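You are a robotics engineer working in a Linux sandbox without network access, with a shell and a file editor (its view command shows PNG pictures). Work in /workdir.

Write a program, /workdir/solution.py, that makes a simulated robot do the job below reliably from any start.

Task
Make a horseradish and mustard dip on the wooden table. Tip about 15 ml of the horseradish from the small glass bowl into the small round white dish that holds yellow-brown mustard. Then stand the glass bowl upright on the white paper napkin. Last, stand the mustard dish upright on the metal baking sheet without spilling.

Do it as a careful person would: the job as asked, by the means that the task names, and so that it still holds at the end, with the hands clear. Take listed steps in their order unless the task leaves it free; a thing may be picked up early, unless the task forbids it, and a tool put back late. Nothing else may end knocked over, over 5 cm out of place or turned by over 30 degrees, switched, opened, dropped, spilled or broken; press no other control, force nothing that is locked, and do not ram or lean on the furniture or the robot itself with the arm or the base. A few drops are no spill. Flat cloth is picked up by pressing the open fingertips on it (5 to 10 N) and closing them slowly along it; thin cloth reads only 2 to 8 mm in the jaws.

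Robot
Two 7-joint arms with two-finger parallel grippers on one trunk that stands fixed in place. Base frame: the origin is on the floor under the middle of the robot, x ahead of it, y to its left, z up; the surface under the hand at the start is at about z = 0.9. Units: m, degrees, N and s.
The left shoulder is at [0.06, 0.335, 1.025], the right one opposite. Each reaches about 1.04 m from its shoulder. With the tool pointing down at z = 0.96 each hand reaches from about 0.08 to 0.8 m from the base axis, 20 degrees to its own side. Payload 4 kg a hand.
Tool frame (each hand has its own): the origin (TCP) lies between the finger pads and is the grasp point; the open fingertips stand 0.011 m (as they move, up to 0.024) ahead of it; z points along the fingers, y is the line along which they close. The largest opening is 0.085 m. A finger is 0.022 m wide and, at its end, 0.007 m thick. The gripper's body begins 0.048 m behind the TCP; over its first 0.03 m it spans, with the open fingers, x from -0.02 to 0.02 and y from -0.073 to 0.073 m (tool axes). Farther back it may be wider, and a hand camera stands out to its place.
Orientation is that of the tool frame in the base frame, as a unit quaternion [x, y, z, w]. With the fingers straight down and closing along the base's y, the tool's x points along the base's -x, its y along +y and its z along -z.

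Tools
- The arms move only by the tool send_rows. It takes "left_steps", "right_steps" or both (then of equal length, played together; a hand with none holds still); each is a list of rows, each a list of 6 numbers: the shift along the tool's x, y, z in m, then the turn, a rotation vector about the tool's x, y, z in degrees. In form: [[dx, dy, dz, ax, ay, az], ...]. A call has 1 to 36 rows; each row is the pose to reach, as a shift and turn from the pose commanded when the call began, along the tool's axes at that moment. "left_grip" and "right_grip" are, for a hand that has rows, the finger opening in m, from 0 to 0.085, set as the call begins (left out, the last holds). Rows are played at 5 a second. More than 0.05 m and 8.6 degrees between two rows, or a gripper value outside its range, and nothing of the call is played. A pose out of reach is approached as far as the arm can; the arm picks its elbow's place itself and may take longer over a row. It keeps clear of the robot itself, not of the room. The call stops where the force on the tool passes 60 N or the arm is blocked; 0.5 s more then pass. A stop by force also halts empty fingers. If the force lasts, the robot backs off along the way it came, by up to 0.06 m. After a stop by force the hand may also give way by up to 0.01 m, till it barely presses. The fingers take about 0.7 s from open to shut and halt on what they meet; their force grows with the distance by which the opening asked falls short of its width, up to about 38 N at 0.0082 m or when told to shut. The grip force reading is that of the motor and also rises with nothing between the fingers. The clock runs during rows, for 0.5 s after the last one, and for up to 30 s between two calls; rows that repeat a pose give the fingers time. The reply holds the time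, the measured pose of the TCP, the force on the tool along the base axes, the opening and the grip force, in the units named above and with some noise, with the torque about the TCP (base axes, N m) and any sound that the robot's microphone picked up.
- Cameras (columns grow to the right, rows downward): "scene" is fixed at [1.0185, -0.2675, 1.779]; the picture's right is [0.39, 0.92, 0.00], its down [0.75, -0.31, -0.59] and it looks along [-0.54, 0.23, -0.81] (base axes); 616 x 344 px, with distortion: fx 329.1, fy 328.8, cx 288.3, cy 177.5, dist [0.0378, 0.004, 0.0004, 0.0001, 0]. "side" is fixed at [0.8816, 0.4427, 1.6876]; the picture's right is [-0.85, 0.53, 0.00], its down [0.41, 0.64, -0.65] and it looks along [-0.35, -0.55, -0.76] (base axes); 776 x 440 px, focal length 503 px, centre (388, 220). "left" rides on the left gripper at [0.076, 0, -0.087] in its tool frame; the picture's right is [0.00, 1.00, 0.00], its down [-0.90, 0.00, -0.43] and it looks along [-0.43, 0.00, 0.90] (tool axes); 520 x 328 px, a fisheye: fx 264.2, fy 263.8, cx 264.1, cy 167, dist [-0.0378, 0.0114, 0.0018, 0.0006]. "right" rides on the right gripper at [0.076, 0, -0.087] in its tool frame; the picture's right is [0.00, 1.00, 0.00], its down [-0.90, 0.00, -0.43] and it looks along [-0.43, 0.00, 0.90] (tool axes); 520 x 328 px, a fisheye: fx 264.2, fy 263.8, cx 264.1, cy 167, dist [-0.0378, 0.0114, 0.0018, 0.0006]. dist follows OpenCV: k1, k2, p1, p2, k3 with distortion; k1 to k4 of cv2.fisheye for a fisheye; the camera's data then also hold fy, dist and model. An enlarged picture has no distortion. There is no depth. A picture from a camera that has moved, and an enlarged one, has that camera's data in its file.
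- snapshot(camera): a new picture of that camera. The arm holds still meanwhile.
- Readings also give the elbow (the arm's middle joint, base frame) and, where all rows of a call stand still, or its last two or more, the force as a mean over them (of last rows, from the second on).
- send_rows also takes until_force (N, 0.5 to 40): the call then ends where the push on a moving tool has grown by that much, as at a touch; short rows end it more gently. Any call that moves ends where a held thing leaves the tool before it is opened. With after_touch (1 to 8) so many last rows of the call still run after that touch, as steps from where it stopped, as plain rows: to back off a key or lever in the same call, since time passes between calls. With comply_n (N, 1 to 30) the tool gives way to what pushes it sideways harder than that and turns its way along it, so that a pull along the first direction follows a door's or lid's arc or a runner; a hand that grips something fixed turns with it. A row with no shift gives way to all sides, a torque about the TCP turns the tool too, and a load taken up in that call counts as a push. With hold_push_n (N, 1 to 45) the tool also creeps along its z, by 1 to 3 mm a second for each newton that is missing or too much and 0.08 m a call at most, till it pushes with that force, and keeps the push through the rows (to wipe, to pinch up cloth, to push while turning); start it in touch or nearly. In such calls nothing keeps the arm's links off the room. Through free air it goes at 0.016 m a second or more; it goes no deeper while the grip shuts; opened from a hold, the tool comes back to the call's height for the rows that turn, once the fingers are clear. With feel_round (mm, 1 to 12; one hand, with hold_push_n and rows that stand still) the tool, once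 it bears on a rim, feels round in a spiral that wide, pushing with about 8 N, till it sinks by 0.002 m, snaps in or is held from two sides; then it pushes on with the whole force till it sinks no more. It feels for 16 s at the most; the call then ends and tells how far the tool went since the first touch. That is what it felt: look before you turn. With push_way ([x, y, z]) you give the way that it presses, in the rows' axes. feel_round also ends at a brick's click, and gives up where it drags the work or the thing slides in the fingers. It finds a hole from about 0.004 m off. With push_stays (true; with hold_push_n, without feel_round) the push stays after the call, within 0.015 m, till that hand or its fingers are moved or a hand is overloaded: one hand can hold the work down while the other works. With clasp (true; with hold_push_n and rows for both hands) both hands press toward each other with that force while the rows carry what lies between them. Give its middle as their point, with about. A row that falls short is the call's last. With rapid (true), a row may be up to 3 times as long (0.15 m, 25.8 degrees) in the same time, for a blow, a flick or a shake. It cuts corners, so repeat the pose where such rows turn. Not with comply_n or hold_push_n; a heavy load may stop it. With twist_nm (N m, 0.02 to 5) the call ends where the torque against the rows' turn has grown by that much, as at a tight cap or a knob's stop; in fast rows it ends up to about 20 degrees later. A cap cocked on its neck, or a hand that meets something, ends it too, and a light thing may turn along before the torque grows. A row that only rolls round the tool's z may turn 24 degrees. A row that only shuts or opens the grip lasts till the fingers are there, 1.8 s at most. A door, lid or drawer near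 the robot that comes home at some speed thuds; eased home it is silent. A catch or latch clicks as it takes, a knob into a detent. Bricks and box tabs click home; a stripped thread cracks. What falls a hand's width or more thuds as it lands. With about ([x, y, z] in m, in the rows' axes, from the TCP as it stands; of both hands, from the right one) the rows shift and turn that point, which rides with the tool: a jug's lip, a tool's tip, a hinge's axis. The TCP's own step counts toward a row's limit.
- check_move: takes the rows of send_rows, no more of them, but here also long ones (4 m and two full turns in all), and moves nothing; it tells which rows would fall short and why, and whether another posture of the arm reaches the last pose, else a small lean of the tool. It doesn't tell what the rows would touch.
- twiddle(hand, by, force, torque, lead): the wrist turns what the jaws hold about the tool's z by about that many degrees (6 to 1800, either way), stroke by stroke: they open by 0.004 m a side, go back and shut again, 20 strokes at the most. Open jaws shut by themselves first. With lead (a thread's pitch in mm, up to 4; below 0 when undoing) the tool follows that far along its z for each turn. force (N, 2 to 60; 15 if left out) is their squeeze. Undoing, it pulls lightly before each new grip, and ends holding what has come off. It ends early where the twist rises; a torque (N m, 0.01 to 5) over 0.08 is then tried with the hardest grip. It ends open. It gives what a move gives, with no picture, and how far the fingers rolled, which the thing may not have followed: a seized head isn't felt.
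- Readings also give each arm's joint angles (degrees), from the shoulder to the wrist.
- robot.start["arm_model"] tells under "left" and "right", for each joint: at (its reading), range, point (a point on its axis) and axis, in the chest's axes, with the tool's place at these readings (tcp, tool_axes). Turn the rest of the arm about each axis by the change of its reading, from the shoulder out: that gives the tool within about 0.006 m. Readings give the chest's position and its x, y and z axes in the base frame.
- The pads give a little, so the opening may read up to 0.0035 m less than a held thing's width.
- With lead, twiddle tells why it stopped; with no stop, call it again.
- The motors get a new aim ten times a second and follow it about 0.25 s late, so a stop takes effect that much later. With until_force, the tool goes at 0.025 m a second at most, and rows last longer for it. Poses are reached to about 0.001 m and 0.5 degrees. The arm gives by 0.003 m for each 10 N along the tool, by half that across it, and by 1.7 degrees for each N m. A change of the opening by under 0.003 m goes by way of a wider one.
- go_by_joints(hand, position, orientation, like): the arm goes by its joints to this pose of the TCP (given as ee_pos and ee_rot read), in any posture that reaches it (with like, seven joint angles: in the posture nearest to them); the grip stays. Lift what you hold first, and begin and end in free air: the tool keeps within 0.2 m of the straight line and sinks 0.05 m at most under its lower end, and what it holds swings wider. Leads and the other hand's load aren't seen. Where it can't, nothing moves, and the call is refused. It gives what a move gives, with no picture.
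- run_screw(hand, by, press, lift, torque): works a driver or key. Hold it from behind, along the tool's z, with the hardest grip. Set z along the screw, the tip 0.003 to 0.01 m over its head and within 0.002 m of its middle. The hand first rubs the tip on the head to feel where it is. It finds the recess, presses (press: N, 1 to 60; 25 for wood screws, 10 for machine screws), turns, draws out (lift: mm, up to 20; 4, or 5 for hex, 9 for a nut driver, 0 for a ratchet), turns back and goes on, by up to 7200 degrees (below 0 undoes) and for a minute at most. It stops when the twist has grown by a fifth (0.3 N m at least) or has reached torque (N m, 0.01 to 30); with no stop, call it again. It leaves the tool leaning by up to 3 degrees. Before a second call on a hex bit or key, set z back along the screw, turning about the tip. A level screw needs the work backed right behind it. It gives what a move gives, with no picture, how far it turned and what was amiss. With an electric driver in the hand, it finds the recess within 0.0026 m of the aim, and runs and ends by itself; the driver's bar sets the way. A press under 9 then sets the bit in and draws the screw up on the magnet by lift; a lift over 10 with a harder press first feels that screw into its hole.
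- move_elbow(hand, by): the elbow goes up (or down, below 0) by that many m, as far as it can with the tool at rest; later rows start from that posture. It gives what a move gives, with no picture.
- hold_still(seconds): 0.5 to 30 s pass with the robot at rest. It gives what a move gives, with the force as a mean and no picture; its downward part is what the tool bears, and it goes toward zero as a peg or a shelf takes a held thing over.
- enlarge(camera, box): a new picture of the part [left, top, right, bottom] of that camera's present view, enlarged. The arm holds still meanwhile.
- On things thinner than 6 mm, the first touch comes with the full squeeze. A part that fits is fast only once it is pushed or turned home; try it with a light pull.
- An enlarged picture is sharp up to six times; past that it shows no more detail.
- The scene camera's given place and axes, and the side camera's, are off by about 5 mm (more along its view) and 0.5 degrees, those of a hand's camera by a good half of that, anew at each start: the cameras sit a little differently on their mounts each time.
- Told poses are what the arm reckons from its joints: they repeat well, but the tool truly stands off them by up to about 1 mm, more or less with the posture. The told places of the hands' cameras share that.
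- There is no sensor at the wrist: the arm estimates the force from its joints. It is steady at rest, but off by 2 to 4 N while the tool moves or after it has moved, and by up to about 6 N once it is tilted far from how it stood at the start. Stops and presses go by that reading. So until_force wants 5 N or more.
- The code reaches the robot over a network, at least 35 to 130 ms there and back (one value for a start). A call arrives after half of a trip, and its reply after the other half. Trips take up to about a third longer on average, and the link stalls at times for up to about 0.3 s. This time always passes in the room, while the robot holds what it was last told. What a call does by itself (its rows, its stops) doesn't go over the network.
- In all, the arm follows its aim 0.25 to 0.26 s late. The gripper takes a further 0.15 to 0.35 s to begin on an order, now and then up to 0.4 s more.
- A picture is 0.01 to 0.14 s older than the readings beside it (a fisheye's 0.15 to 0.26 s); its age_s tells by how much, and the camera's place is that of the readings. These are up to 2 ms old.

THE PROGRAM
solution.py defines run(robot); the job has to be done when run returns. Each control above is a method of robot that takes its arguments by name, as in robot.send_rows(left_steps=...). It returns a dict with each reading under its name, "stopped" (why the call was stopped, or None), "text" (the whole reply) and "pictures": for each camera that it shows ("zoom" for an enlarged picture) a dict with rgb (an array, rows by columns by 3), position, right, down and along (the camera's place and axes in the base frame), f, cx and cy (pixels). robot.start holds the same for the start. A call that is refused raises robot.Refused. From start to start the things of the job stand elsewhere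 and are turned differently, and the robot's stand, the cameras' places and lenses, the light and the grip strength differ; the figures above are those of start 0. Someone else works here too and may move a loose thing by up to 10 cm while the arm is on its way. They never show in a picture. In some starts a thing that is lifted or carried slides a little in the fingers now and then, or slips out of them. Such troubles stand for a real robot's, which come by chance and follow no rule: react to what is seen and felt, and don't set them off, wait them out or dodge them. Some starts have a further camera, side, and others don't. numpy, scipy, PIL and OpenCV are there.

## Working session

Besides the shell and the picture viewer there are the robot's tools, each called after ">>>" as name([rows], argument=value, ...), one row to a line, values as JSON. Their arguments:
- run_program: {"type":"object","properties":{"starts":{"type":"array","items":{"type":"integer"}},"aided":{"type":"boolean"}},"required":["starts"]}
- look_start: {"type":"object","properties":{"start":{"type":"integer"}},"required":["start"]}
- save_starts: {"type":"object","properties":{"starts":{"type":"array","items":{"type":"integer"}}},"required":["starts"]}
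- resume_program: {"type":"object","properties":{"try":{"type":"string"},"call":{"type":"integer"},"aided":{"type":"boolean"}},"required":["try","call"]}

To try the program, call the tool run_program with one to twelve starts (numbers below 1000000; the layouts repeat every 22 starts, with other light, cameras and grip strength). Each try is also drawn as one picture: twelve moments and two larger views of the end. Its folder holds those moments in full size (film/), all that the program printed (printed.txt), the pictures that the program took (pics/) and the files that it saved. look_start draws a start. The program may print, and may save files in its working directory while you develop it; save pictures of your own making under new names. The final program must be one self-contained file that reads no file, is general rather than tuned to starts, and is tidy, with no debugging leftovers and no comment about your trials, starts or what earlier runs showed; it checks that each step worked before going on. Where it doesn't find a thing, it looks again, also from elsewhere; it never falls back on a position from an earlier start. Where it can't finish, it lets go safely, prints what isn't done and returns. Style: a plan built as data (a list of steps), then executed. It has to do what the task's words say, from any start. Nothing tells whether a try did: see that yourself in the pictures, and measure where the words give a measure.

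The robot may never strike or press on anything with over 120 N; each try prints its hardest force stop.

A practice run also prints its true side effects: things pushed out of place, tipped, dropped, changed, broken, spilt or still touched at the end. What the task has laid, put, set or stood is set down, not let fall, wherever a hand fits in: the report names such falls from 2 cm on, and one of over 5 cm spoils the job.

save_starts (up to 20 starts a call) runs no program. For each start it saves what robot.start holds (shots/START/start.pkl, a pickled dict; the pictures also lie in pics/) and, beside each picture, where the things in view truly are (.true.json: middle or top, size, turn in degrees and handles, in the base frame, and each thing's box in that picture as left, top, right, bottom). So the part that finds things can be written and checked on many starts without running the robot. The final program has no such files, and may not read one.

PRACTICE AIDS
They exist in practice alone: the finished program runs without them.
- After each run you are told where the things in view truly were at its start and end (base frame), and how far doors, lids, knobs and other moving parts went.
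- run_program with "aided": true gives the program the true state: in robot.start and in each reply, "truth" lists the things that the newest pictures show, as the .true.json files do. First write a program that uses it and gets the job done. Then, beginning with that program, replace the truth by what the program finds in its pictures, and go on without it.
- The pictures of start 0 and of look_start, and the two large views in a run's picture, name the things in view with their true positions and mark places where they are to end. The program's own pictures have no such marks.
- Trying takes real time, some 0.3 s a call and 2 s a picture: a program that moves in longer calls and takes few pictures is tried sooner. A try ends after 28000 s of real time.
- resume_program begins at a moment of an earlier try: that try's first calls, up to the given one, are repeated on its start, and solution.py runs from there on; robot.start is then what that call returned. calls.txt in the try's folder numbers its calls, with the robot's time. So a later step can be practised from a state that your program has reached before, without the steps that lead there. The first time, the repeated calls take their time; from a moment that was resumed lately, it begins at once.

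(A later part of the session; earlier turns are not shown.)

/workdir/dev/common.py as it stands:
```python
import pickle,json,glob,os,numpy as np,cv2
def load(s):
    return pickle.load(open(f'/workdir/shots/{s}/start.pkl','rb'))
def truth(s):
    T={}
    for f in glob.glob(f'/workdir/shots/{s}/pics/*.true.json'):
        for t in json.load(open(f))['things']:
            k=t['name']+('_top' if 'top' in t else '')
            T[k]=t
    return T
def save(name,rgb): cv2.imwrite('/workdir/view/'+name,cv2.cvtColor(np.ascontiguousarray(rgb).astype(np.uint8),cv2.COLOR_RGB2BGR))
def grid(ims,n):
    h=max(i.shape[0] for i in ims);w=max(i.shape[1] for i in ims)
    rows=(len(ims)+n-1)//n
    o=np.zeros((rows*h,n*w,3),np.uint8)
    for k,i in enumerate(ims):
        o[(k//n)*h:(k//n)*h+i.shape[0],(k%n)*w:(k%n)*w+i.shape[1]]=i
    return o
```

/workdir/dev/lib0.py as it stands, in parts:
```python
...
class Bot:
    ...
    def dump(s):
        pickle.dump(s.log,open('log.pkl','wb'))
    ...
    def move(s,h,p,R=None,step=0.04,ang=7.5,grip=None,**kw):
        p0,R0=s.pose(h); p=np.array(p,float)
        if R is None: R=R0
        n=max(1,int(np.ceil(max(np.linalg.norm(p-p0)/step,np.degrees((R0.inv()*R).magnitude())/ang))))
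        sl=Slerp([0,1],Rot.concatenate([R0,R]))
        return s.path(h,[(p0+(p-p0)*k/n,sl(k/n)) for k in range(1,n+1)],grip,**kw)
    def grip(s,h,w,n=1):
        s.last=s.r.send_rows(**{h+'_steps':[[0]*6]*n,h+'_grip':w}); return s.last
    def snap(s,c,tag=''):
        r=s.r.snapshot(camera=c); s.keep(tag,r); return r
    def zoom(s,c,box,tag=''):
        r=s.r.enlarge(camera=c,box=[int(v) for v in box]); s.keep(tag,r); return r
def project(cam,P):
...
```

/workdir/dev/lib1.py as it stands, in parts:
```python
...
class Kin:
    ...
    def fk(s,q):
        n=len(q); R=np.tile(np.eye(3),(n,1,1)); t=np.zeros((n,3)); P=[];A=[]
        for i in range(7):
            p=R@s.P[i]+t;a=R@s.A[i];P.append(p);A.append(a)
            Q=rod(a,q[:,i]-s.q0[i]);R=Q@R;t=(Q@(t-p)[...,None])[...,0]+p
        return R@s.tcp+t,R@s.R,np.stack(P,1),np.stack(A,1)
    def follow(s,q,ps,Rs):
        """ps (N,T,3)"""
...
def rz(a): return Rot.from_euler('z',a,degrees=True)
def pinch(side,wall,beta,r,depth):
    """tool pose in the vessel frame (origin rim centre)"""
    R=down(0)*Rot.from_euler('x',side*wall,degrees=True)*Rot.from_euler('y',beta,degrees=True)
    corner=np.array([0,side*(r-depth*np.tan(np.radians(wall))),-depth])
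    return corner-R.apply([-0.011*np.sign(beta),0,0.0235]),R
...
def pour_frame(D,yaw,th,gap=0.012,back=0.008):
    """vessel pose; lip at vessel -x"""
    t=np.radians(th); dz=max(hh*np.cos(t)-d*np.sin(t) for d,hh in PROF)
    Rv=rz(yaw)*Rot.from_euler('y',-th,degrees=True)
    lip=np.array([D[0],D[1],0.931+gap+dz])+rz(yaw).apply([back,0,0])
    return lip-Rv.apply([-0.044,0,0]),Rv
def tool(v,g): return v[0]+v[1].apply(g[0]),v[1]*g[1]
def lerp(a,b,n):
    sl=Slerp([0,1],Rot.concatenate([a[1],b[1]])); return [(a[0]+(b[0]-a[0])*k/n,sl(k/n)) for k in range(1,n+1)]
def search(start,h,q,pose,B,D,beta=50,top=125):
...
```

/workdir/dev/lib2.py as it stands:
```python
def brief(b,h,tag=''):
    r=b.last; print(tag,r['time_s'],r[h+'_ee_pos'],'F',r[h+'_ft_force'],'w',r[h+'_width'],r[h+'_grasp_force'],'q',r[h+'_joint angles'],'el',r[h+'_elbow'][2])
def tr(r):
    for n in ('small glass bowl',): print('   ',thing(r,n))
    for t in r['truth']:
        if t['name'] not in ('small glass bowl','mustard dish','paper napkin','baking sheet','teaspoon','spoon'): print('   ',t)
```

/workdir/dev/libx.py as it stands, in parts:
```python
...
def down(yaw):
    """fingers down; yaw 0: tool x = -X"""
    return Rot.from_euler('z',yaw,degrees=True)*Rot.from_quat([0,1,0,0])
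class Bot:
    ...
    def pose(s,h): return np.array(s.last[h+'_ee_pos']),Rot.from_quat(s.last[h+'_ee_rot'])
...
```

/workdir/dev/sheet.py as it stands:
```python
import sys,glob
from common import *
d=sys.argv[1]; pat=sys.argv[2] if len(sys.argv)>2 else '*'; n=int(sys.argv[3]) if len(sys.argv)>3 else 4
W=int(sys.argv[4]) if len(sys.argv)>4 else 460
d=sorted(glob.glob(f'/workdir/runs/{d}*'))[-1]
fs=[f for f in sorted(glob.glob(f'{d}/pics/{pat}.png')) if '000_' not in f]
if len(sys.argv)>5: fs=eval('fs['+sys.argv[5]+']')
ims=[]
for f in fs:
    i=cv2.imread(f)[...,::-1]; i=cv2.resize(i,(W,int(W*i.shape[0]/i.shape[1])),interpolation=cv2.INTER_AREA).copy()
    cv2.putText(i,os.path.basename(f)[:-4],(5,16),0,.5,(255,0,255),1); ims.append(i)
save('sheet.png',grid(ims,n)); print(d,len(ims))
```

View /workdir/view/sheet2.png

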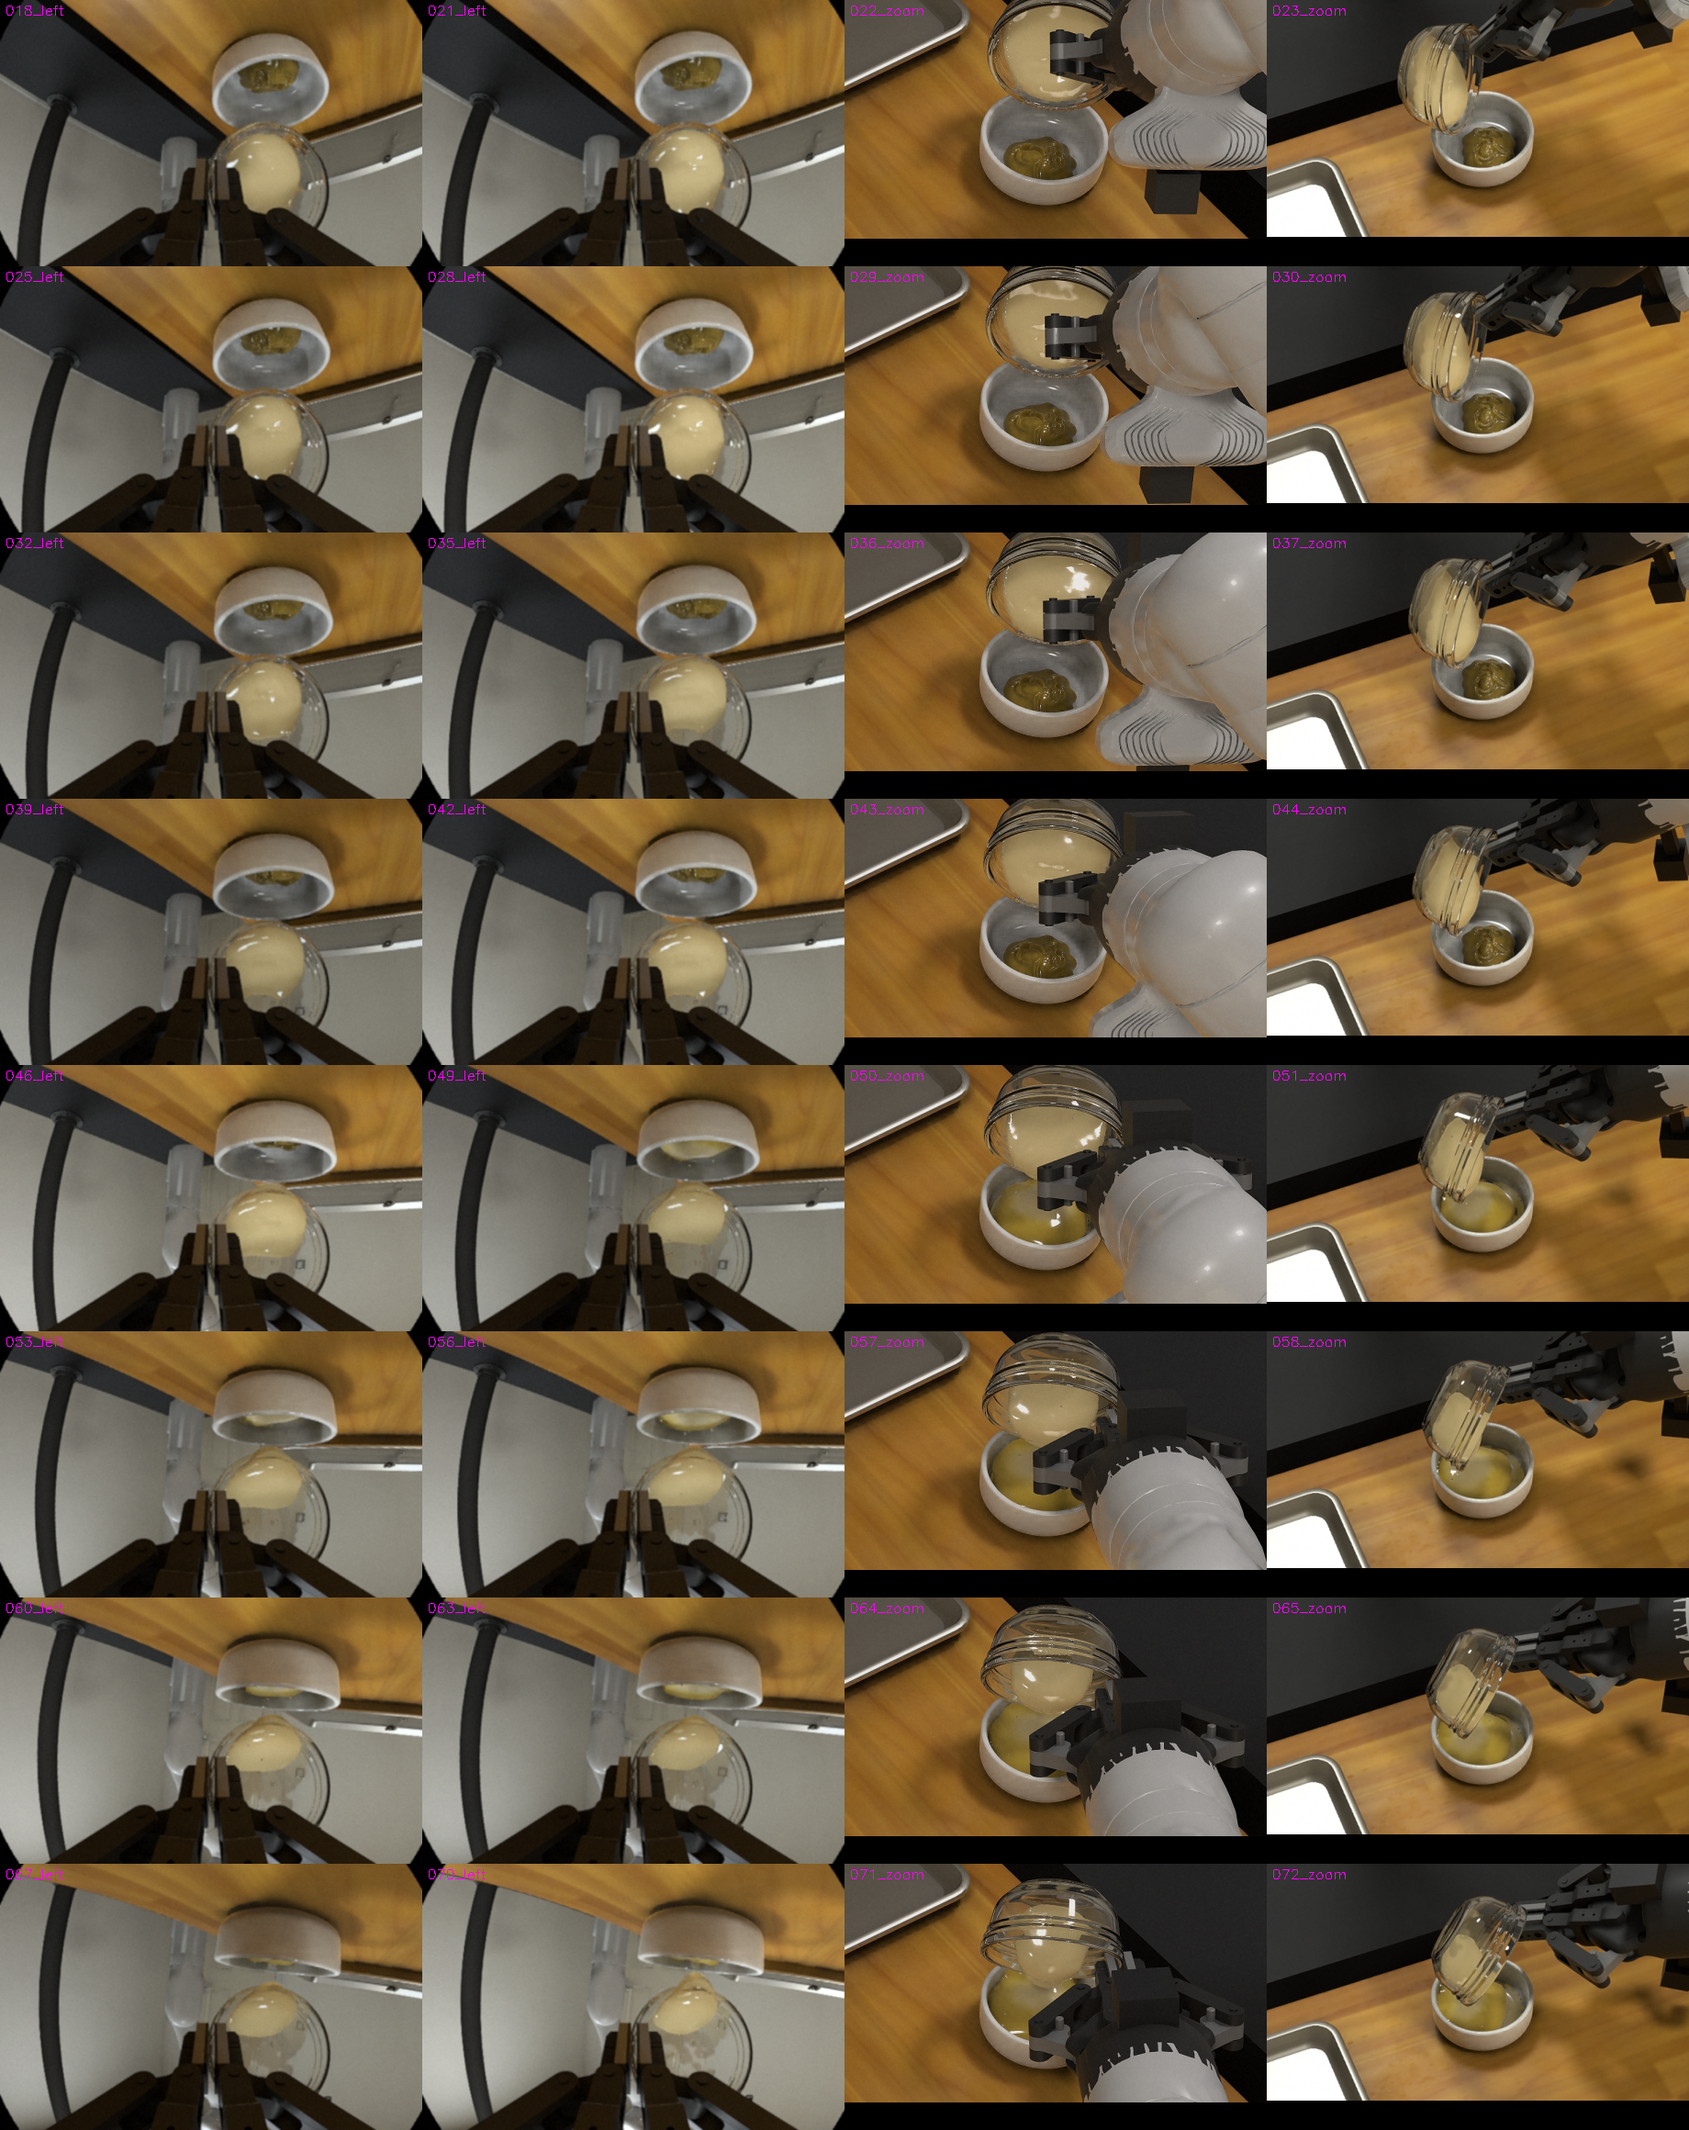

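View /workdir/view/sheet.png

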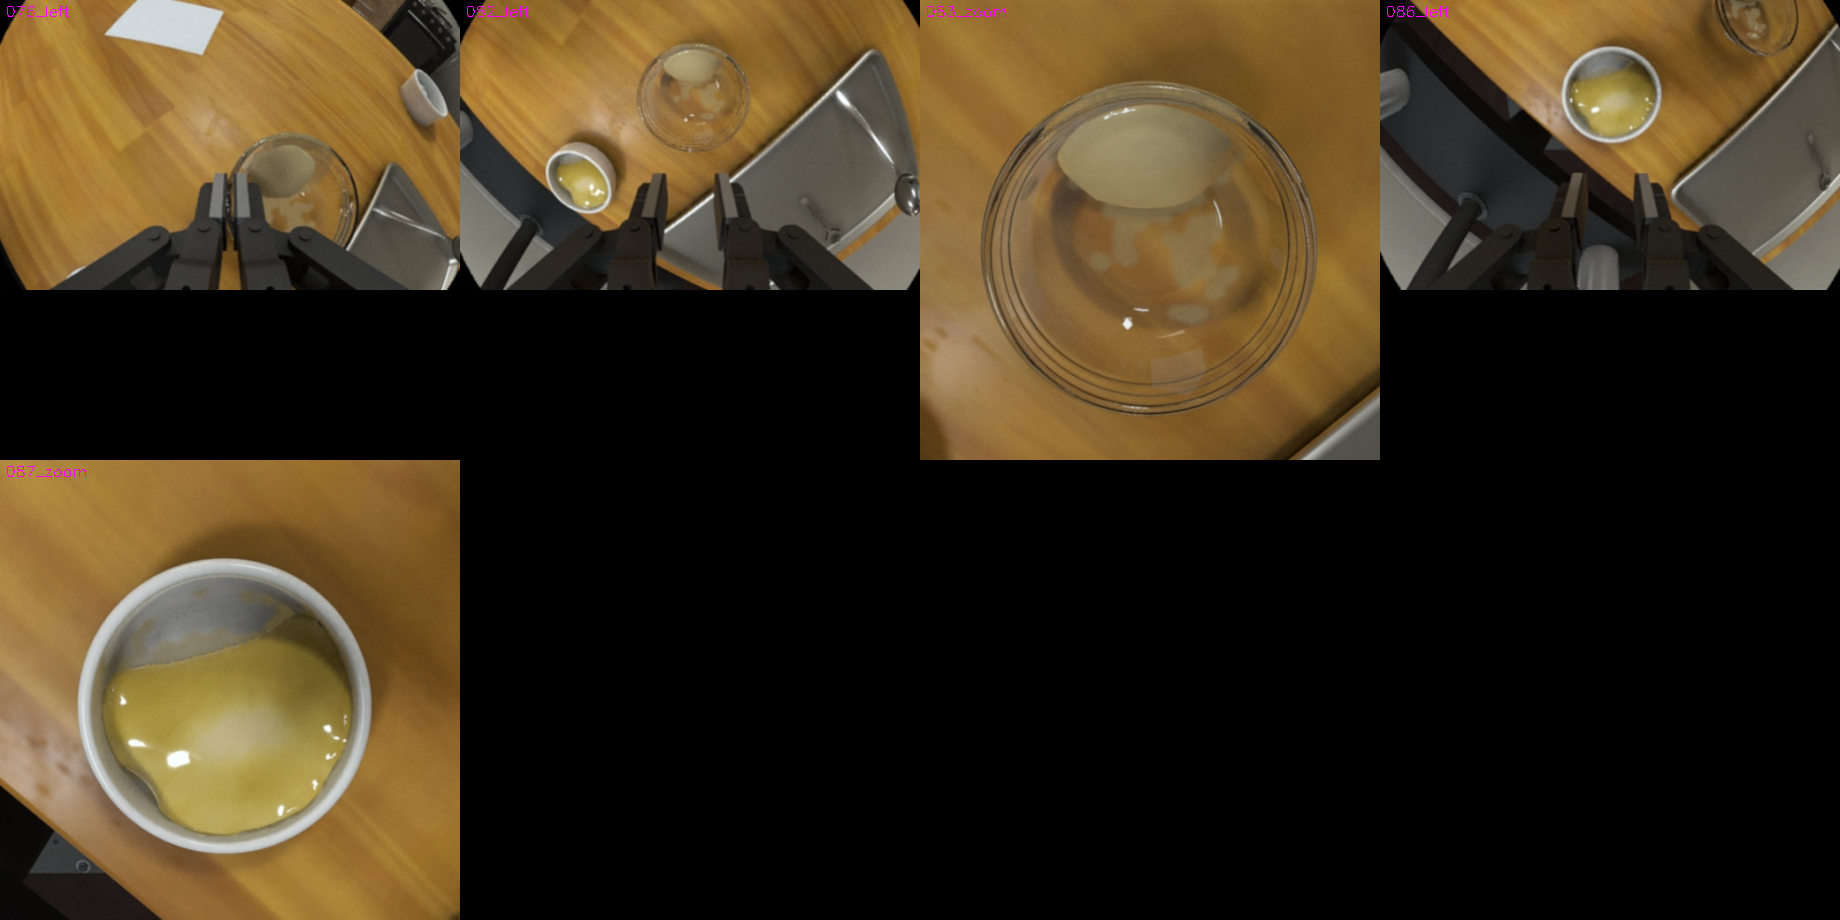

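```bash
cd /workdir; cat dev/lib0.py dev/lib1.py dev/lib2.py > solution.py; cat >> solution.py <<'E'
def run(robot):
    b=Bot(robot); h='left'
    for s in (0.5,0.5,1,1,2,2,5,5,5,10,10,30,30,30):
        r=robot.hold_still(seconds=s); print(s,r['left_ft_force'],r['left_torque'],r['right_ft_force'],r['right_torque'],{k:v for k,v in r.items() if 'mean' in k})
    print(r['text'])
    r=b.grip(h,0.0,10); print(r['text'])
E
grep -n hold_still runs/005_start0/calls.txt | head -3; sed -n 14,24p runs/005_start0/calls.txt
```

```text
16:16 27.4 s hold_still
22:22 32.9 s hold_still
28:28 38.5 s hold_still
14 22.8 s send_rows
15 22.8 s snapshot
16 27.4 s hold_still
17 27.4 s snapshot
18 27.5 s enlarge
19 27.6 s enlarge
20 28.3 s send_rows
21 28.4 s snapshot
22 32.9 s hold_still
23 33.0 s snapshot
24 33.0 s enlarge
```

>>> resume_program(try="005_start0", call=13, aided=true)

```text
start 0: the program ran to its end; ended at 164 s after 15 calls; force stops 0; side effects: horseradish bowl tipped; horseradish bowl is still touched; picture: runs/006_start0/film.png
truly, at the start (base frame, m): small glass bowl middle [0.554, -0.06, 0.923], turned 130.0 degrees; mustard dish middle [0.398, -0.035, 0.915], turned 109.0 degrees; paper napkin middle [0.658, 0.218, 0.901], its own corners [[0.569, 0.25, 0.9], [0.65, 0.124, 0.9], [0.65, 0.124, 0.901], [0.569, 0.25, 0.901]], 54% lying open; baking sheet top [0.555, -0.287, 0.904], turned 1.0 degrees; baking sheet middle [0.555, -0.287, 0.909], turned 1.0 degrees; teaspoon middle [0.562, -0.322, 0.911], turned -89.0 degrees; spoon middle [0.667, -0.238, 0.952], turned -88.0 degrees
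truly, at the end (base frame, m): small glass bowl middle [0.371, -0.065, 0.982], turned 135.0 degrees; mustard dish middle [0.398, -0.035, 0.915], turned 109.0 degrees; paper napkin middle [0.658, 0.218, 0.901], its own corners [[0.569, 0.25, 0.9], [0.65, 0.124, 0.9], [0.65, 0.124, 0.901], [0.569, 0.25, 0.901]], 54% lying open; baking sheet top [0.556, -0.287, 0.904], turned 1.0 degrees; teaspoon middle [0.562, -0.322, 0.911], turned -89.0 degrees; baking sheet middle [0.556, -0.287, 0.909], turned 1.0 degrees; spoon middle [0.671, -0.236, 0.955], turned -88.0 degrees
2.09], 'right_mean force': [-0.52, -0.47, -0.49]}
10 [-1.0, 1.2, -2.5] [-0.06, -0.27, 0.04] [-1.0, -0.7, 0.1] [0.12, -0.1, 0.05] {'left_mean force': [-2.41, 2.01, -2.32], 'right_mean force': [-0.6, -0.59, -0.58]}
10 [-0.5, 0.8, -3.0] [0.01, -0.17, 0.0] [-0.4, -0.8, 1.2] [0.16, -0.03, 0.03] {'left_mean force': [-0.46, 1.35, -2.59], 'right_mean force': [-0.3, -0.59, 0.59]}
30 [-5.2, 1.7, -1.6] [-0.15, -0.79, 0.39] [-0.6, -0.7, 1.6] [0.04, -0.02, 0.07] {'left_mean force': [-2.36, 1.33, -2.16], 'right_mean force': [-0.62, -0.55, 0.92]}
30 [-1.6, 0.3, -1.4] [0.1, -0.26, 0.08] [0.3, -0.4, -0.6] [0.09, 0.18, -0.05] {'left_mean force': [-2.91, 0.93, -1.14], 'right_mean force': [-0.79, -0.11, 0.37]}
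30 [-0.2, 1.5, -1.7] [0.07, -0.06, -0.06] [-0.2, -0.3, -0.2] [0.13, 0.21, -0.03] {'left_mean force': [-1.18, 0.9, -0.69], 'right_mean force': [0.09, -0.11, -0.45]}
time_s: 161.7
left_ee_pos: [0.3597, -0.0101, 0.9979]
left_ee_rot: [0.847, 0.461, -0.222, 0.143]
left_ft_force: [-0.2, 1.5, -1.7]
left_mean force: [-1.18, 0.9, -0.69]
left_torque: [0.07, -0.06, -0.06]
left_width: 0.004
left_grasp_force: 34.6
left_joint angles: [37.3, 21.2, 12.7, 98.4, -38.3, 68.2, -65.4]
left_elbow: [0.185, 0.2418, 1.4169]
right_ee_pos: [0.4498, -0.4502, 1.1999]
right_ee_rot: [0.258, 0.966, 0.0, -0.001]
right_ft_force: [-0.2, -0.3, -0.2]
right_mean force: [0.09, -0.11, -0.45]
right_torque: [0.13, 0.21, -0.03]
right_width: 0.0851
right_grasp_force: 0.0
right_joint angles: [-49.0, 20.8, -53.5, 60.3, 17.4, 106.3, 152.4]
right_elbow: [0.1488, -0.444, 1.4201]
chest position: [-0.0001, 0.0001, 1.0249]
chest axes: [[1.0, 0.0, 0.0], [0.0, 1.0, 0.0], [0.0, 0.0, 1.0]]
time_s: 164.3
left_ee_pos: [0.3597, -0.0101, 0.9979]
left_ee_rot: [0.847, 0.461, -0.222, 0.143]
left_ft_force: [-0.9, 0.8, -1.2]
left_mean force: [-0.61, 1.47, -1.24]
left_torque: [0.17, -0.15, -0.01]
left_width: 0.004
left_grasp_force: 34.7
left_joint angles: [37.3, 21.2, 12.7, 98.4, -38.3, 68.2, -65.4]
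left_elbow: [0.185, 0.2418, 1.4169]
right_ee_pos: [0.4498, -0.4502, 1.1999]
right_ee_rot: [0.258, 0.966, 0.0, -0.001]
right_ft_force: [-0.8, -0.1, -0.3]
right_mean force: [-0.46, -0.16, -0.24]
right_torque: [0.11, 0.12, -0.03]
right_width: 0.0851
right_grasp_force: 0.1
right_joint angles: [-49.0, 20.8, -53.5, 60.3, 17.4, 106.3, 152.4]
right_elbow: [0.1488, -0.444, 1.4201]
left joints allow a turn about the tool's z of: [340.0, -120.0]
chest position: [-0.0001, 0.0001, 1.0249]
chest axes: [[1.0, 0.0, 0.0], [0.0, 1.0, 0.0], [0.0, 0.0, 1.0]]
```

```bash
cd /workdir; cat > dev/t3.py <<'E'
from common import *; from libx import *
import pickle
L=pickle.load(open('/workdir/runs/005_start0/log.pkl','rb'))
st=load(0)
K=Kin(st,'right')
q=np.radians([[-49.0,20.8,-53.5,60.3,17.4,106.3,152.4]]); p,R,_,_=K.fk(q); pose=(p[0],Rot.from_matrix(R[0]))
C=np.array([0.46,0.0,1.08])
for yaw,t in [(-270,-65),(-300,-65),(-320,-65),(-250,-65),(-90,65),(-120,65),(-120,80)]:
    Rt=down(yaw)*Rot.from_euler('y',t,degrees=True); look=Rt.apply([-.43,0,.9]); cam=C-0.2*look; P=cam-Rt.apply([.076,0,-.087])
    path=[(pose[0]+(np.array([.45,-.3,1.2])-pose[0])*k/30,rz((yaw+30)*k/30)*pose[1]) for k in range(1,31)]
    path+=lerp(path[-1],(P,Rt),12)
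    Q,E,PP=K.follow(q,np.array([[p for p,R in path]]),Rot.concatenate([R for p,R in path]).as_matrix()[None])
    print(yaw,t,P.round(2),np.degrees(Q[0,-1]).round(),E.max().round(4),PP[0,:,3,2].min().round(2),np.degrees(np.abs(Q[0]).max(0)).round())
E
cd dev; python3 t3.py
```

```text
-270 -65 [ 0.46 -0.09  1.11] [-24.  22. -24. 104. -61.  72. -60.] 0.0 1.42 [ 48.  22.  52. 104.  61. 106. 144.]
-300 -65 [ 0.42 -0.08  1.11] [ -8.  -3. -10. 133. -90.  51. -57.] 0.0 1.42 [ 48.  20.  51. 133.  90. 106. 144.]
-320 -65 [ 0.39 -0.06  1.11] [ 47. -17.   8. 141. -95.  -1. -80.] 0.0532 1.42 [ 48.  20.  51. 141.  95. 106. 147.]
-250 -65 [ 0.49 -0.08  1.11] [-18.  38. -29.  79. -45.  87. -67.] 0.0 1.36 [ 48.  38.  52.  79.  45. 106. 145.]
-90 65 [ 0.46 -0.08  1.13] [-44.  30. -58. 102. -47.  60. 107.] 0.0 1.39 [ 48.  30.  58. 102.  47. 106. 150.]
-120 65 [ 0.42 -0.07  1.13] [-34.  -5. -35. 130. -87.  53. 117.] 0.0 1.42 [ 48.  20.  53. 130.  87. 106. 149.]
-120 80 [ 0.42 -0.08  1.11] [ -35.   12.  -36.  144. -111.   62.  158.] 0.0 1.42 [ 48.  20.  53. 144. 111. 106. 158.]
```

```bash
cd /workdir; cat dev/lib0.py dev/lib1.py dev/lib2.py > solution.py; cat >> solution.py <<'E'
def zoom_at(b,c,P,half,tag):
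    r=b.snap(c,tag); cam=r['pictures'][c]; u=project(cam,P); s=half*cam['f']/np.linalg.norm(P-cam['position'])
    H,W=cam['rgb'].shape[:2]
    b.zoom(c,[max(0,u[0]-s),max(0,u[1]-s*.8),min(W,u[0]+s),min(H,u[1]+s*.8)],tag+c)
def run(robot):
    b=Bot(robot); h='left'
    D=np.array([0.398,-0.035,0.915]); side,y,dy=-1,225,0
    g=pinch(side,13,50,0.043,0.015)
    at=lambda th: tool(pour_frame(D,y+dy*min(1,th/70),th),g)
    C=np.array([0.48,0.03,1.08]); pose=b.pose('right')
    Rt=down(-270)*Rot.from_euler('y',-65,degrees=True); look=Rt.apply([-.43,0,.9]); cam=C-0.27*look; P=cam-Rt.apply([.076,0,-.087])
    path=[(pose[0]+(np.array([.45,-.35,1.2])-pose[0])*k/30,rz(-240*k/30)*pose[1]) for k in range(1,31)]
    path+=lerp(path[-1],(P,Rt),12)
    b.path('right',path); brief(b,'right')
    now=80
    for th in (80,98,102,105,108,111,114,118):
        if th>80:
            b.move(h,*at(0),step=0.03)
            b.path(h,[at(t) for t in list(np.linspace(0,th-8,15)[1:])+[th-4,th-2,th]]); b.path(h,[at(th)]*30); brief(b,h,th)
            r=b.snap(h,'pour%d'%th); tr(r)
            zoom_at(b,h,tool(pour_frame(D,y,th),(np.array([0,0,-.015]),rz(0)))[0],0.06,'pour%d'%th)
        b.path(h,[at(t) for t in np.linspace(th,0,18)[1:]])
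        for yaw in (180,240):
            b.move(h,*tool((C+[0,0,.023],rz(yaw)),g),step=0.03); brief(b,h,yaw)
            zoom_at(b,'right',C,0.06,'side%d_%d'%(th,yaw)); tr(b.log[-2][1])
        zoom_at(b,h,C,0.06,'own%d'%th)
        u=project(b.log[0][1]['pictures']['right'],D)
    b.dump()
E
```

```text
(no output)
```

>>> resume_program(try="005_start0", call=13, aided=true)

```text
start 0: the program ran to its end; ended at 200 s after 116 calls; force stops 0; side effects: horseradish bowl is still touched; picture: runs/007_start0/film.png
truly, at the start (base frame, m): small glass bowl middle [0.554, -0.06, 0.923], turned 130.0 degrees; mustard dish middle [0.398, -0.035, 0.915], turned 109.0 degrees; paper napkin middle [0.658, 0.218, 0.901], its own corners [[0.569, 0.25, 0.9], [0.65, 0.124, 0.9], [0.65, 0.124, 0.901], [0.569, 0.25, 0.901]], 54% lying open; baking sheet top [0.555, -0.287, 0.904], turned 1.0 degrees; baking sheet middle [0.555, -0.287, 0.909], turned 1.0 degrees; teaspoon middle [0.562, -0.322, 0.911], turned -89.0 degrees; spoon middle [0.667, -0.238, 0.952], turned -88.0 degrees
truly, at the end (base frame, m): small glass bowl middle [0.485, 0.037, 1.071], turned 143.0 degrees; mustard dish middle [0.398, -0.035, 0.915], turned 109.0 degrees; paper napkin middle [0.658, 0.218, 0.901], its own corners [[0.569, 0.25, 0.9], [0.65, 0.124, 0.9], [0.65, 0.124, 0.901], [0.569, 0.25, 0.901]], 54% lying open; baking sheet top [0.556, -0.287, 0.904], turned 1.0 degrees; baking sheet middle [0.556, -0.287, 0.909], turned 1.0 degrees; spoon middle [0.671, -0.236, 0.955], turned -88.0 degrees; teaspoon middle [0.562, -0.322, 0.911], turned -89.0 degrees
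.041, 1.107]}
111 145.6 [0.3788, 0.0097, 0.9914] F [-2.1, 0.4, -1.3] w 0.0033 33.6 q [15.5, 37.4, 5.8, 96.0, -55.4, 87.6, -45.7] el 1.3591
    {'name': 'small glass bowl', 'centre': [0.383, -0.053, 0.987], 'size': [0.09, 0.09, 0.046], 'yaw': 137.0, 'tilt': 95, 'foot_top_z': [0.935, 1.039]}
180 152.0 [0.4694, 0.0762, 1.1098] F [-0.5, -0.6, -0.6] w 0.0033 32.9 q [80.8, -2.4, 29.7, 118.8, 61.2, 36.2, -99.5] el 1.445
    {'name': 'small glass bowl', 'centre': [0.489, 0.03, 1.072], 'size': [0.09, 0.09, 0.046], 'yaw': 83.0, 'tilt': 16, 'foot_top_z': [1.035, 1.108]}
240 154.3 [0.4357, 0.0419, 1.1108] F [1.2, -0.2, -3.0] w 0.0033 33.6 q [83.0, 32.4, 31.8, 75.0, 32.7, 90.1, -123.4] el 1.3779
    {'name': 'small glass bowl', 'centre': [0.485, 0.036, 1.072], 'size': [0.09, 0.09, 0.046], 'yaw': 143.0, 'tilt': 16, 'foot_top_z': [1.036, 1.108]}
114 167.0 [0.3811, 0.011, 0.9906] F [-3.9, 0.3, -2.4] w 0.0033 33.7 q [14.4, 39.5, 5.4, 95.2, -56.3, 89.8, -44.4] el 1.3491
    {'name': 'small glass bowl', 'centre': [0.384, -0.052, 0.987], 'size': [0.09, 0.09, 0.046], 'yaw': 136.0, 'tilt': 95, 'foot_top_z': [0.935, 1.039]}
180 174.2 [0.4691, 0.0746, 1.1105] F [0.6, -0.8, -1.5] w 0.0033 33.3 q [81.9, -2.3, 30.4, 118.8, 62.0, 36.6, -100.7] el 1.4449
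    {'name': 'small glass bowl', 'centre': [0.49, 0.029, 1.072], 'size': [0.09, 0.09, 0.046], 'yaw': 84.0, 'tilt': 19, 'foot_top_z': [1.034, 1.111]}
240 177.2 [0.4357, 0.0434, 1.111] F [0.5, -1.0, -2.9] w 0.0033 33.1 q [83.1, 32.3, 31.8, 75.3, 33.0, 90.0, -123.4] el 1.379
    {'name': 'small glass bowl', 'centre': [0.485, 0.037, 1.071], 'size': [0.09, 0.09, 0.046], 'yaw': 143.0, 'tilt': 15, 'foot_top_z': [1.035, 1.107]}
118 189.9 [0.3835, 0.0133, 0.9874] F [-3.1, 0.7, -2.0] w 0.0033 33.4 q [12.7, 42.5, 4.6, 94.4, -57.5, 92.3, -43.1] el 1.3351
    {'name': 'small glass bowl', 'centre': [0.386, -0.051, 0.988], 'size': [0.09, 0.09, 0.046], 'yaw': 136.0, 'tilt': 102, 'foot_top_z': [0.935, 1.041]}
180 196.9 [0.4694, 0.0737, 1.1101] F [-0.5, -1.7, -1.2] w 0.0033 33.8 q [81.6, -2.1, 30.2, 118.6, 61.3, 36.5, -99.9] el 1.4451
    {'name': 'small glass bowl', 'centre': [0.489, 0.028, 1.07], 'size': [0.09, 0.09, 0.046], 'yaw': 84.0, 'tilt': 16, 'foot_top_z': [1.033, 1.106]}
240 200.2 [0.4359, 0.044, 1.1116] F [-1.6, -0.6, -1.9] w 0.0033 33.3 q [83.2, 32.1, 32.0, 75.5, 32.9, 89.8, -123.4] el 1.3791
    {'name': 'small glass bowl', 'centre': [0.485, 0.037, 1.07], 'size': [0.09, 0.09, 0.046], 'yaw': 143.0, 'tilt': 13, 'foot_top_z': [1.035, 1.105]}
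```

```bash
cd /workdir/dev; python3 - <<'E'
import re
for l in open('../runs/007_start0/printed.txt'):
    if 'tilt' in l: print('      ',re.search(r"centre': (\[.*?\])",l).group(1),re.search(r"tilt': (\d+)",l).group(1))
    else: print(l[:75])
E
python3 sheet.py 007 '*zoom' 8 240
```

```text
 31.5 [0.4808, -0.1283, 1.1094] F [-3.0, 0.3, 3.7] w 0.0851 0.0 q [-27.1, 2
180 38.4 [0.4685, 0.0745, 1.1106] F [0.2, -1.0, -0.6] w 0.0033 33.4 q [82.1
       [0.483, 0.028, 1.074] 9
240 40.8 [0.4361, 0.0424, 1.1113] F [-0.6, -0.5, -1.2] w 0.0033 33.5 q [83.
       [0.483, 0.032, 1.075] 8
98 54.4 [0.3717, 0.0021, 0.9964] F [-3.4, 1.3, -1.6] w 0.0033 33.8 q [24.8,
       [0.377, -0.059, 0.985] 86
180 62.2 [0.468, 0.073, 1.112] F [1.2, -0.5, -0.2] w 0.0033 33.8 q [82.9, -
       [0.485, 0.027, 1.074] 12
240 65.5 [0.4354, 0.0442, 1.1123] F [-1.3, -0.8, -2.5] w 0.0033 33.2 q [84.
       [0.483, 0.035, 1.073] 11
102 78.2 [0.3739, 0.0046, 0.9954] F [-3.0, 1.0, -1.4] w 0.0033 33.8 q [21.4
       [0.379, -0.057, 0.987] 90
180 85.2 [0.4693, 0.074, 1.1111] F [-0.1, -1.4, -0.8] w 0.0033 33.9 q [83.1
       [0.486, 0.028, 1.073] 12
240 88.4 [0.4356, 0.0436, 1.1114] F [-1.8, -0.5, -3.3] w 0.0033 33.1 q [84.
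       [0.484, 0.034, 1.073] 11
105 101.2 [0.3764, 0.0066, 0.9936] F [-4.8, 0.3, -1.1] w 0.0033 33.4 q [18.
       [0.38, -0.055, 0.987] 93
180 107.7 [0.4683, 0.0755, 1.1114] F [-0.4, -0.1, -0.3] w 0.0033 33.9 q [81
       [0.485, 0.029, 1.073] 12
240 110.1 [0.4362, 0.042, 1.1108] F [-1.0, 0.3, -1.9] w 0.0033 33.8 q [82.5
       [0.485, 0.033, 1.072] 12
108 122.8 [0.3779, 0.0077, 0.9928] F [-3.3, 0.6, -2.5] w 0.0033 33.3 q [17.
       [0.382, -0.054, 0.988] 96
180 130.0 [0.4693, 0.0741, 1.1094] F [0.9, -0.4, -1.2] w 0.0033 32.9 q [81.
       [0.486, 0.028, 1.071] 12
240 133.0 [0.4361, 0.0435, 1.1126] F [-1.9, -0.3, -2.7] w 0.0033 33.3 q [82
       [0.485, 0.035, 1.074] 12
111 145.6 [0.3788, 0.0097, 0.9914] F [-2.1, 0.4, -1.3] w 0.0033 33.6 q [15.
       [0.383, -0.053, 0.987] 95
180 152.0 [0.4694, 0.0762, 1.1098] F [-0.5, -0.6, -0.6] w 0.0033 32.9 q [80
       [0.489, 0.03, 1.072] 16
240 154.3 [0.4357, 0.0419, 1.1108] F [1.2, -0.2, -3.0] w 0.0033 33.6 q [83.
       [0.485, 0.036, 1.072] 16
114 167.0 [0.3811, 0.011, 0.9906] F [-3.9, 0.3, -2.4] w 0.0033 33.7 q [14.4
       [0.384, -0.052, 0.987] 95
180 174.2 [0.4691, 0.0746, 1.1105] F [0.6, -0.8, -1.5] w 0.0033 33.3 q [81.
       [0.49, 0.029, 1.072] 19
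240 177.2 [0.4357, 0.0434, 1.111] F [0.5, -1.0, -2.9] w 0.0033 33.1 q [83.1
       [0.485, 0.037, 1.071] 15
118 189.9 [0.3835, 0.0133, 0.9874] F [-3.1, 0.7, -2.0] w 0.0033 33.4 q [12.
       [0.386, -0.051, 0.988] 102
180 196.9 [0.4694, 0.0737, 1.1101] F [-0.5, -1.7, -1.2] w 0.0033 33.8 q [81
       [0.489, 0.028, 1.07] 16
240 200.2 [0.4359, 0.044, 1.1116] F [-1.6, -0.6, -1.9] w 0.0033 33.3 q [83.
       [0.485, 0.037, 1.07] 13
/workdir/runs/007_start0 31
```

View /workdir/view/sheet.png

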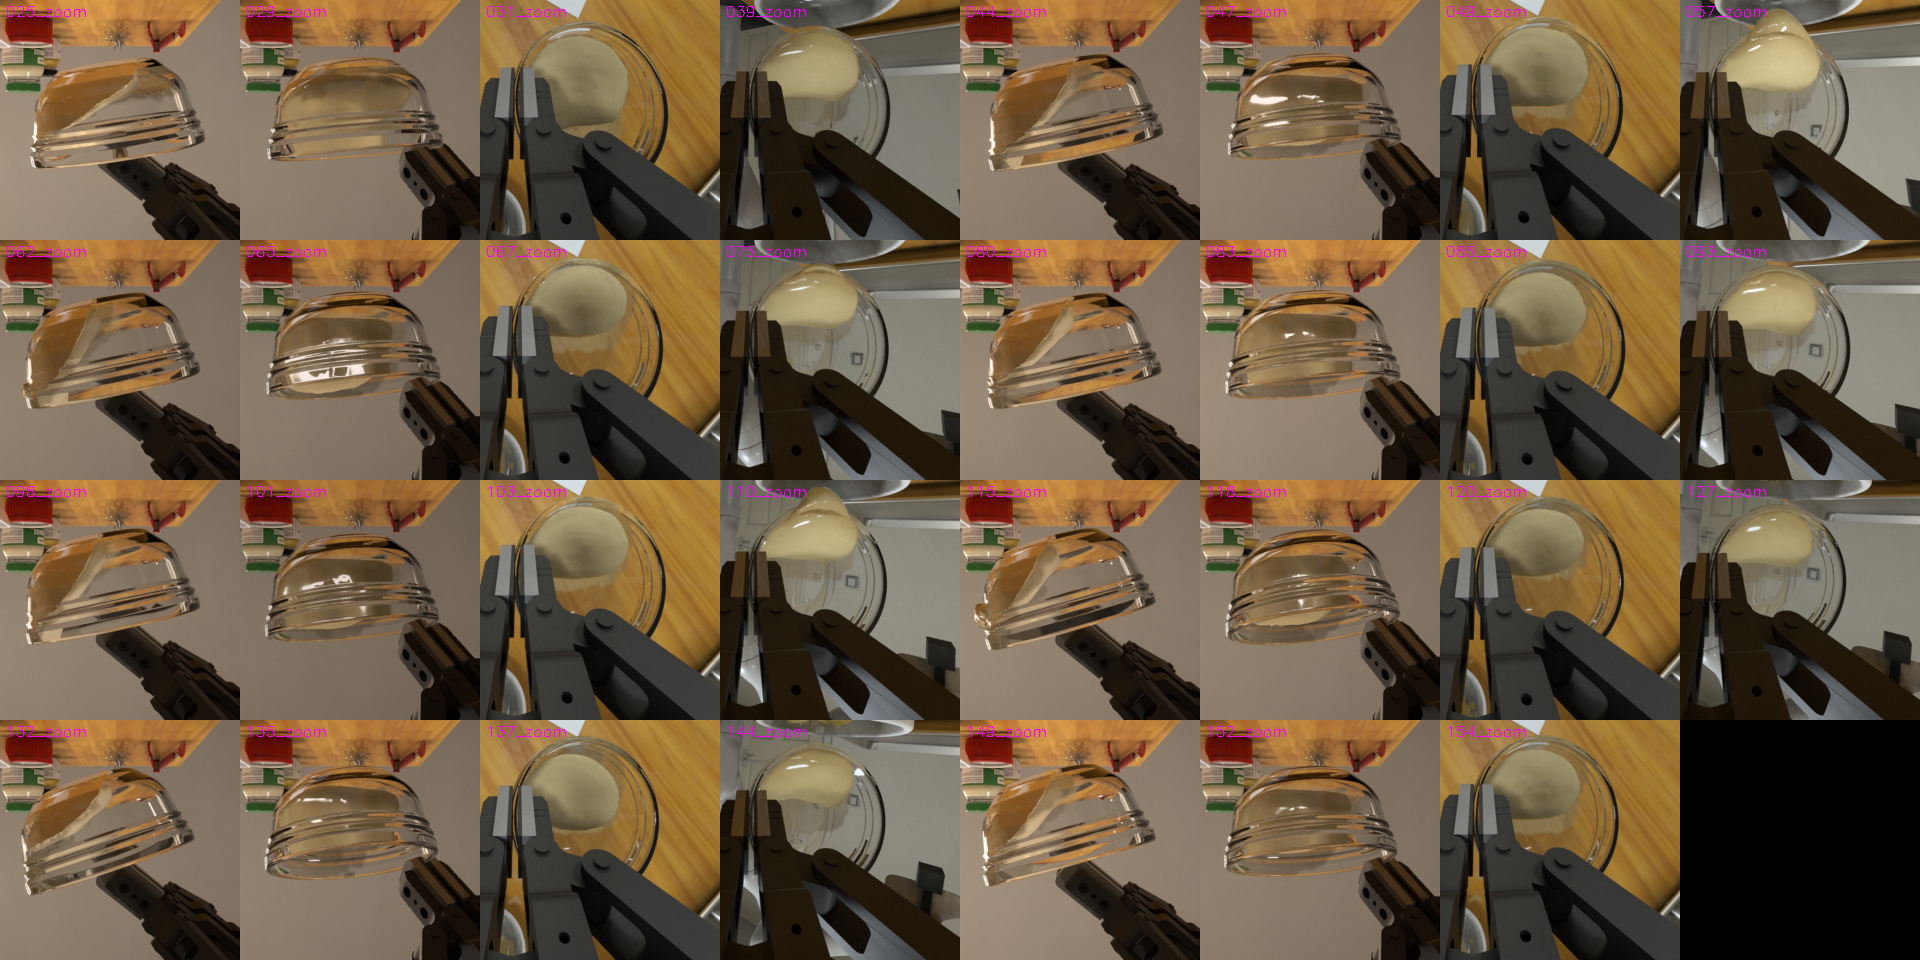

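```bash
cd /workdir/dev; python3 - <<'E'
from common import *
import pickle
L=pickle.load(open('../runs/007_start0/log.pkl','rb'))
ims=[]
for tag,r in L:
    if 'zoom' in r['pictures'] and '_180' in tag:
        i=r['pictures']['zoom']['rgb'][::-1,::-1].copy(); print(i.shape,r['pictures']['zoom']['f']); i=cv2.resize(i,(620,620))[60:560].copy(); cv2.putText(i,tag,(5,20),0,.7,(255,255,0),2); ims.append(i)
save('a.png',grid(ims[:3]+ims[3::2],3))
E
```

```text
(520, 520, 3) 1128.5
(520, 520, 3) 1128.5
(520, 520, 3) 1128.5
(520, 520, 3) 1128.5
(520, 520, 3) 1128.5
(520, 520, 3) 1128.5
(520, 520, 3) 1128.5
(520, 520, 3) 1128.5
```

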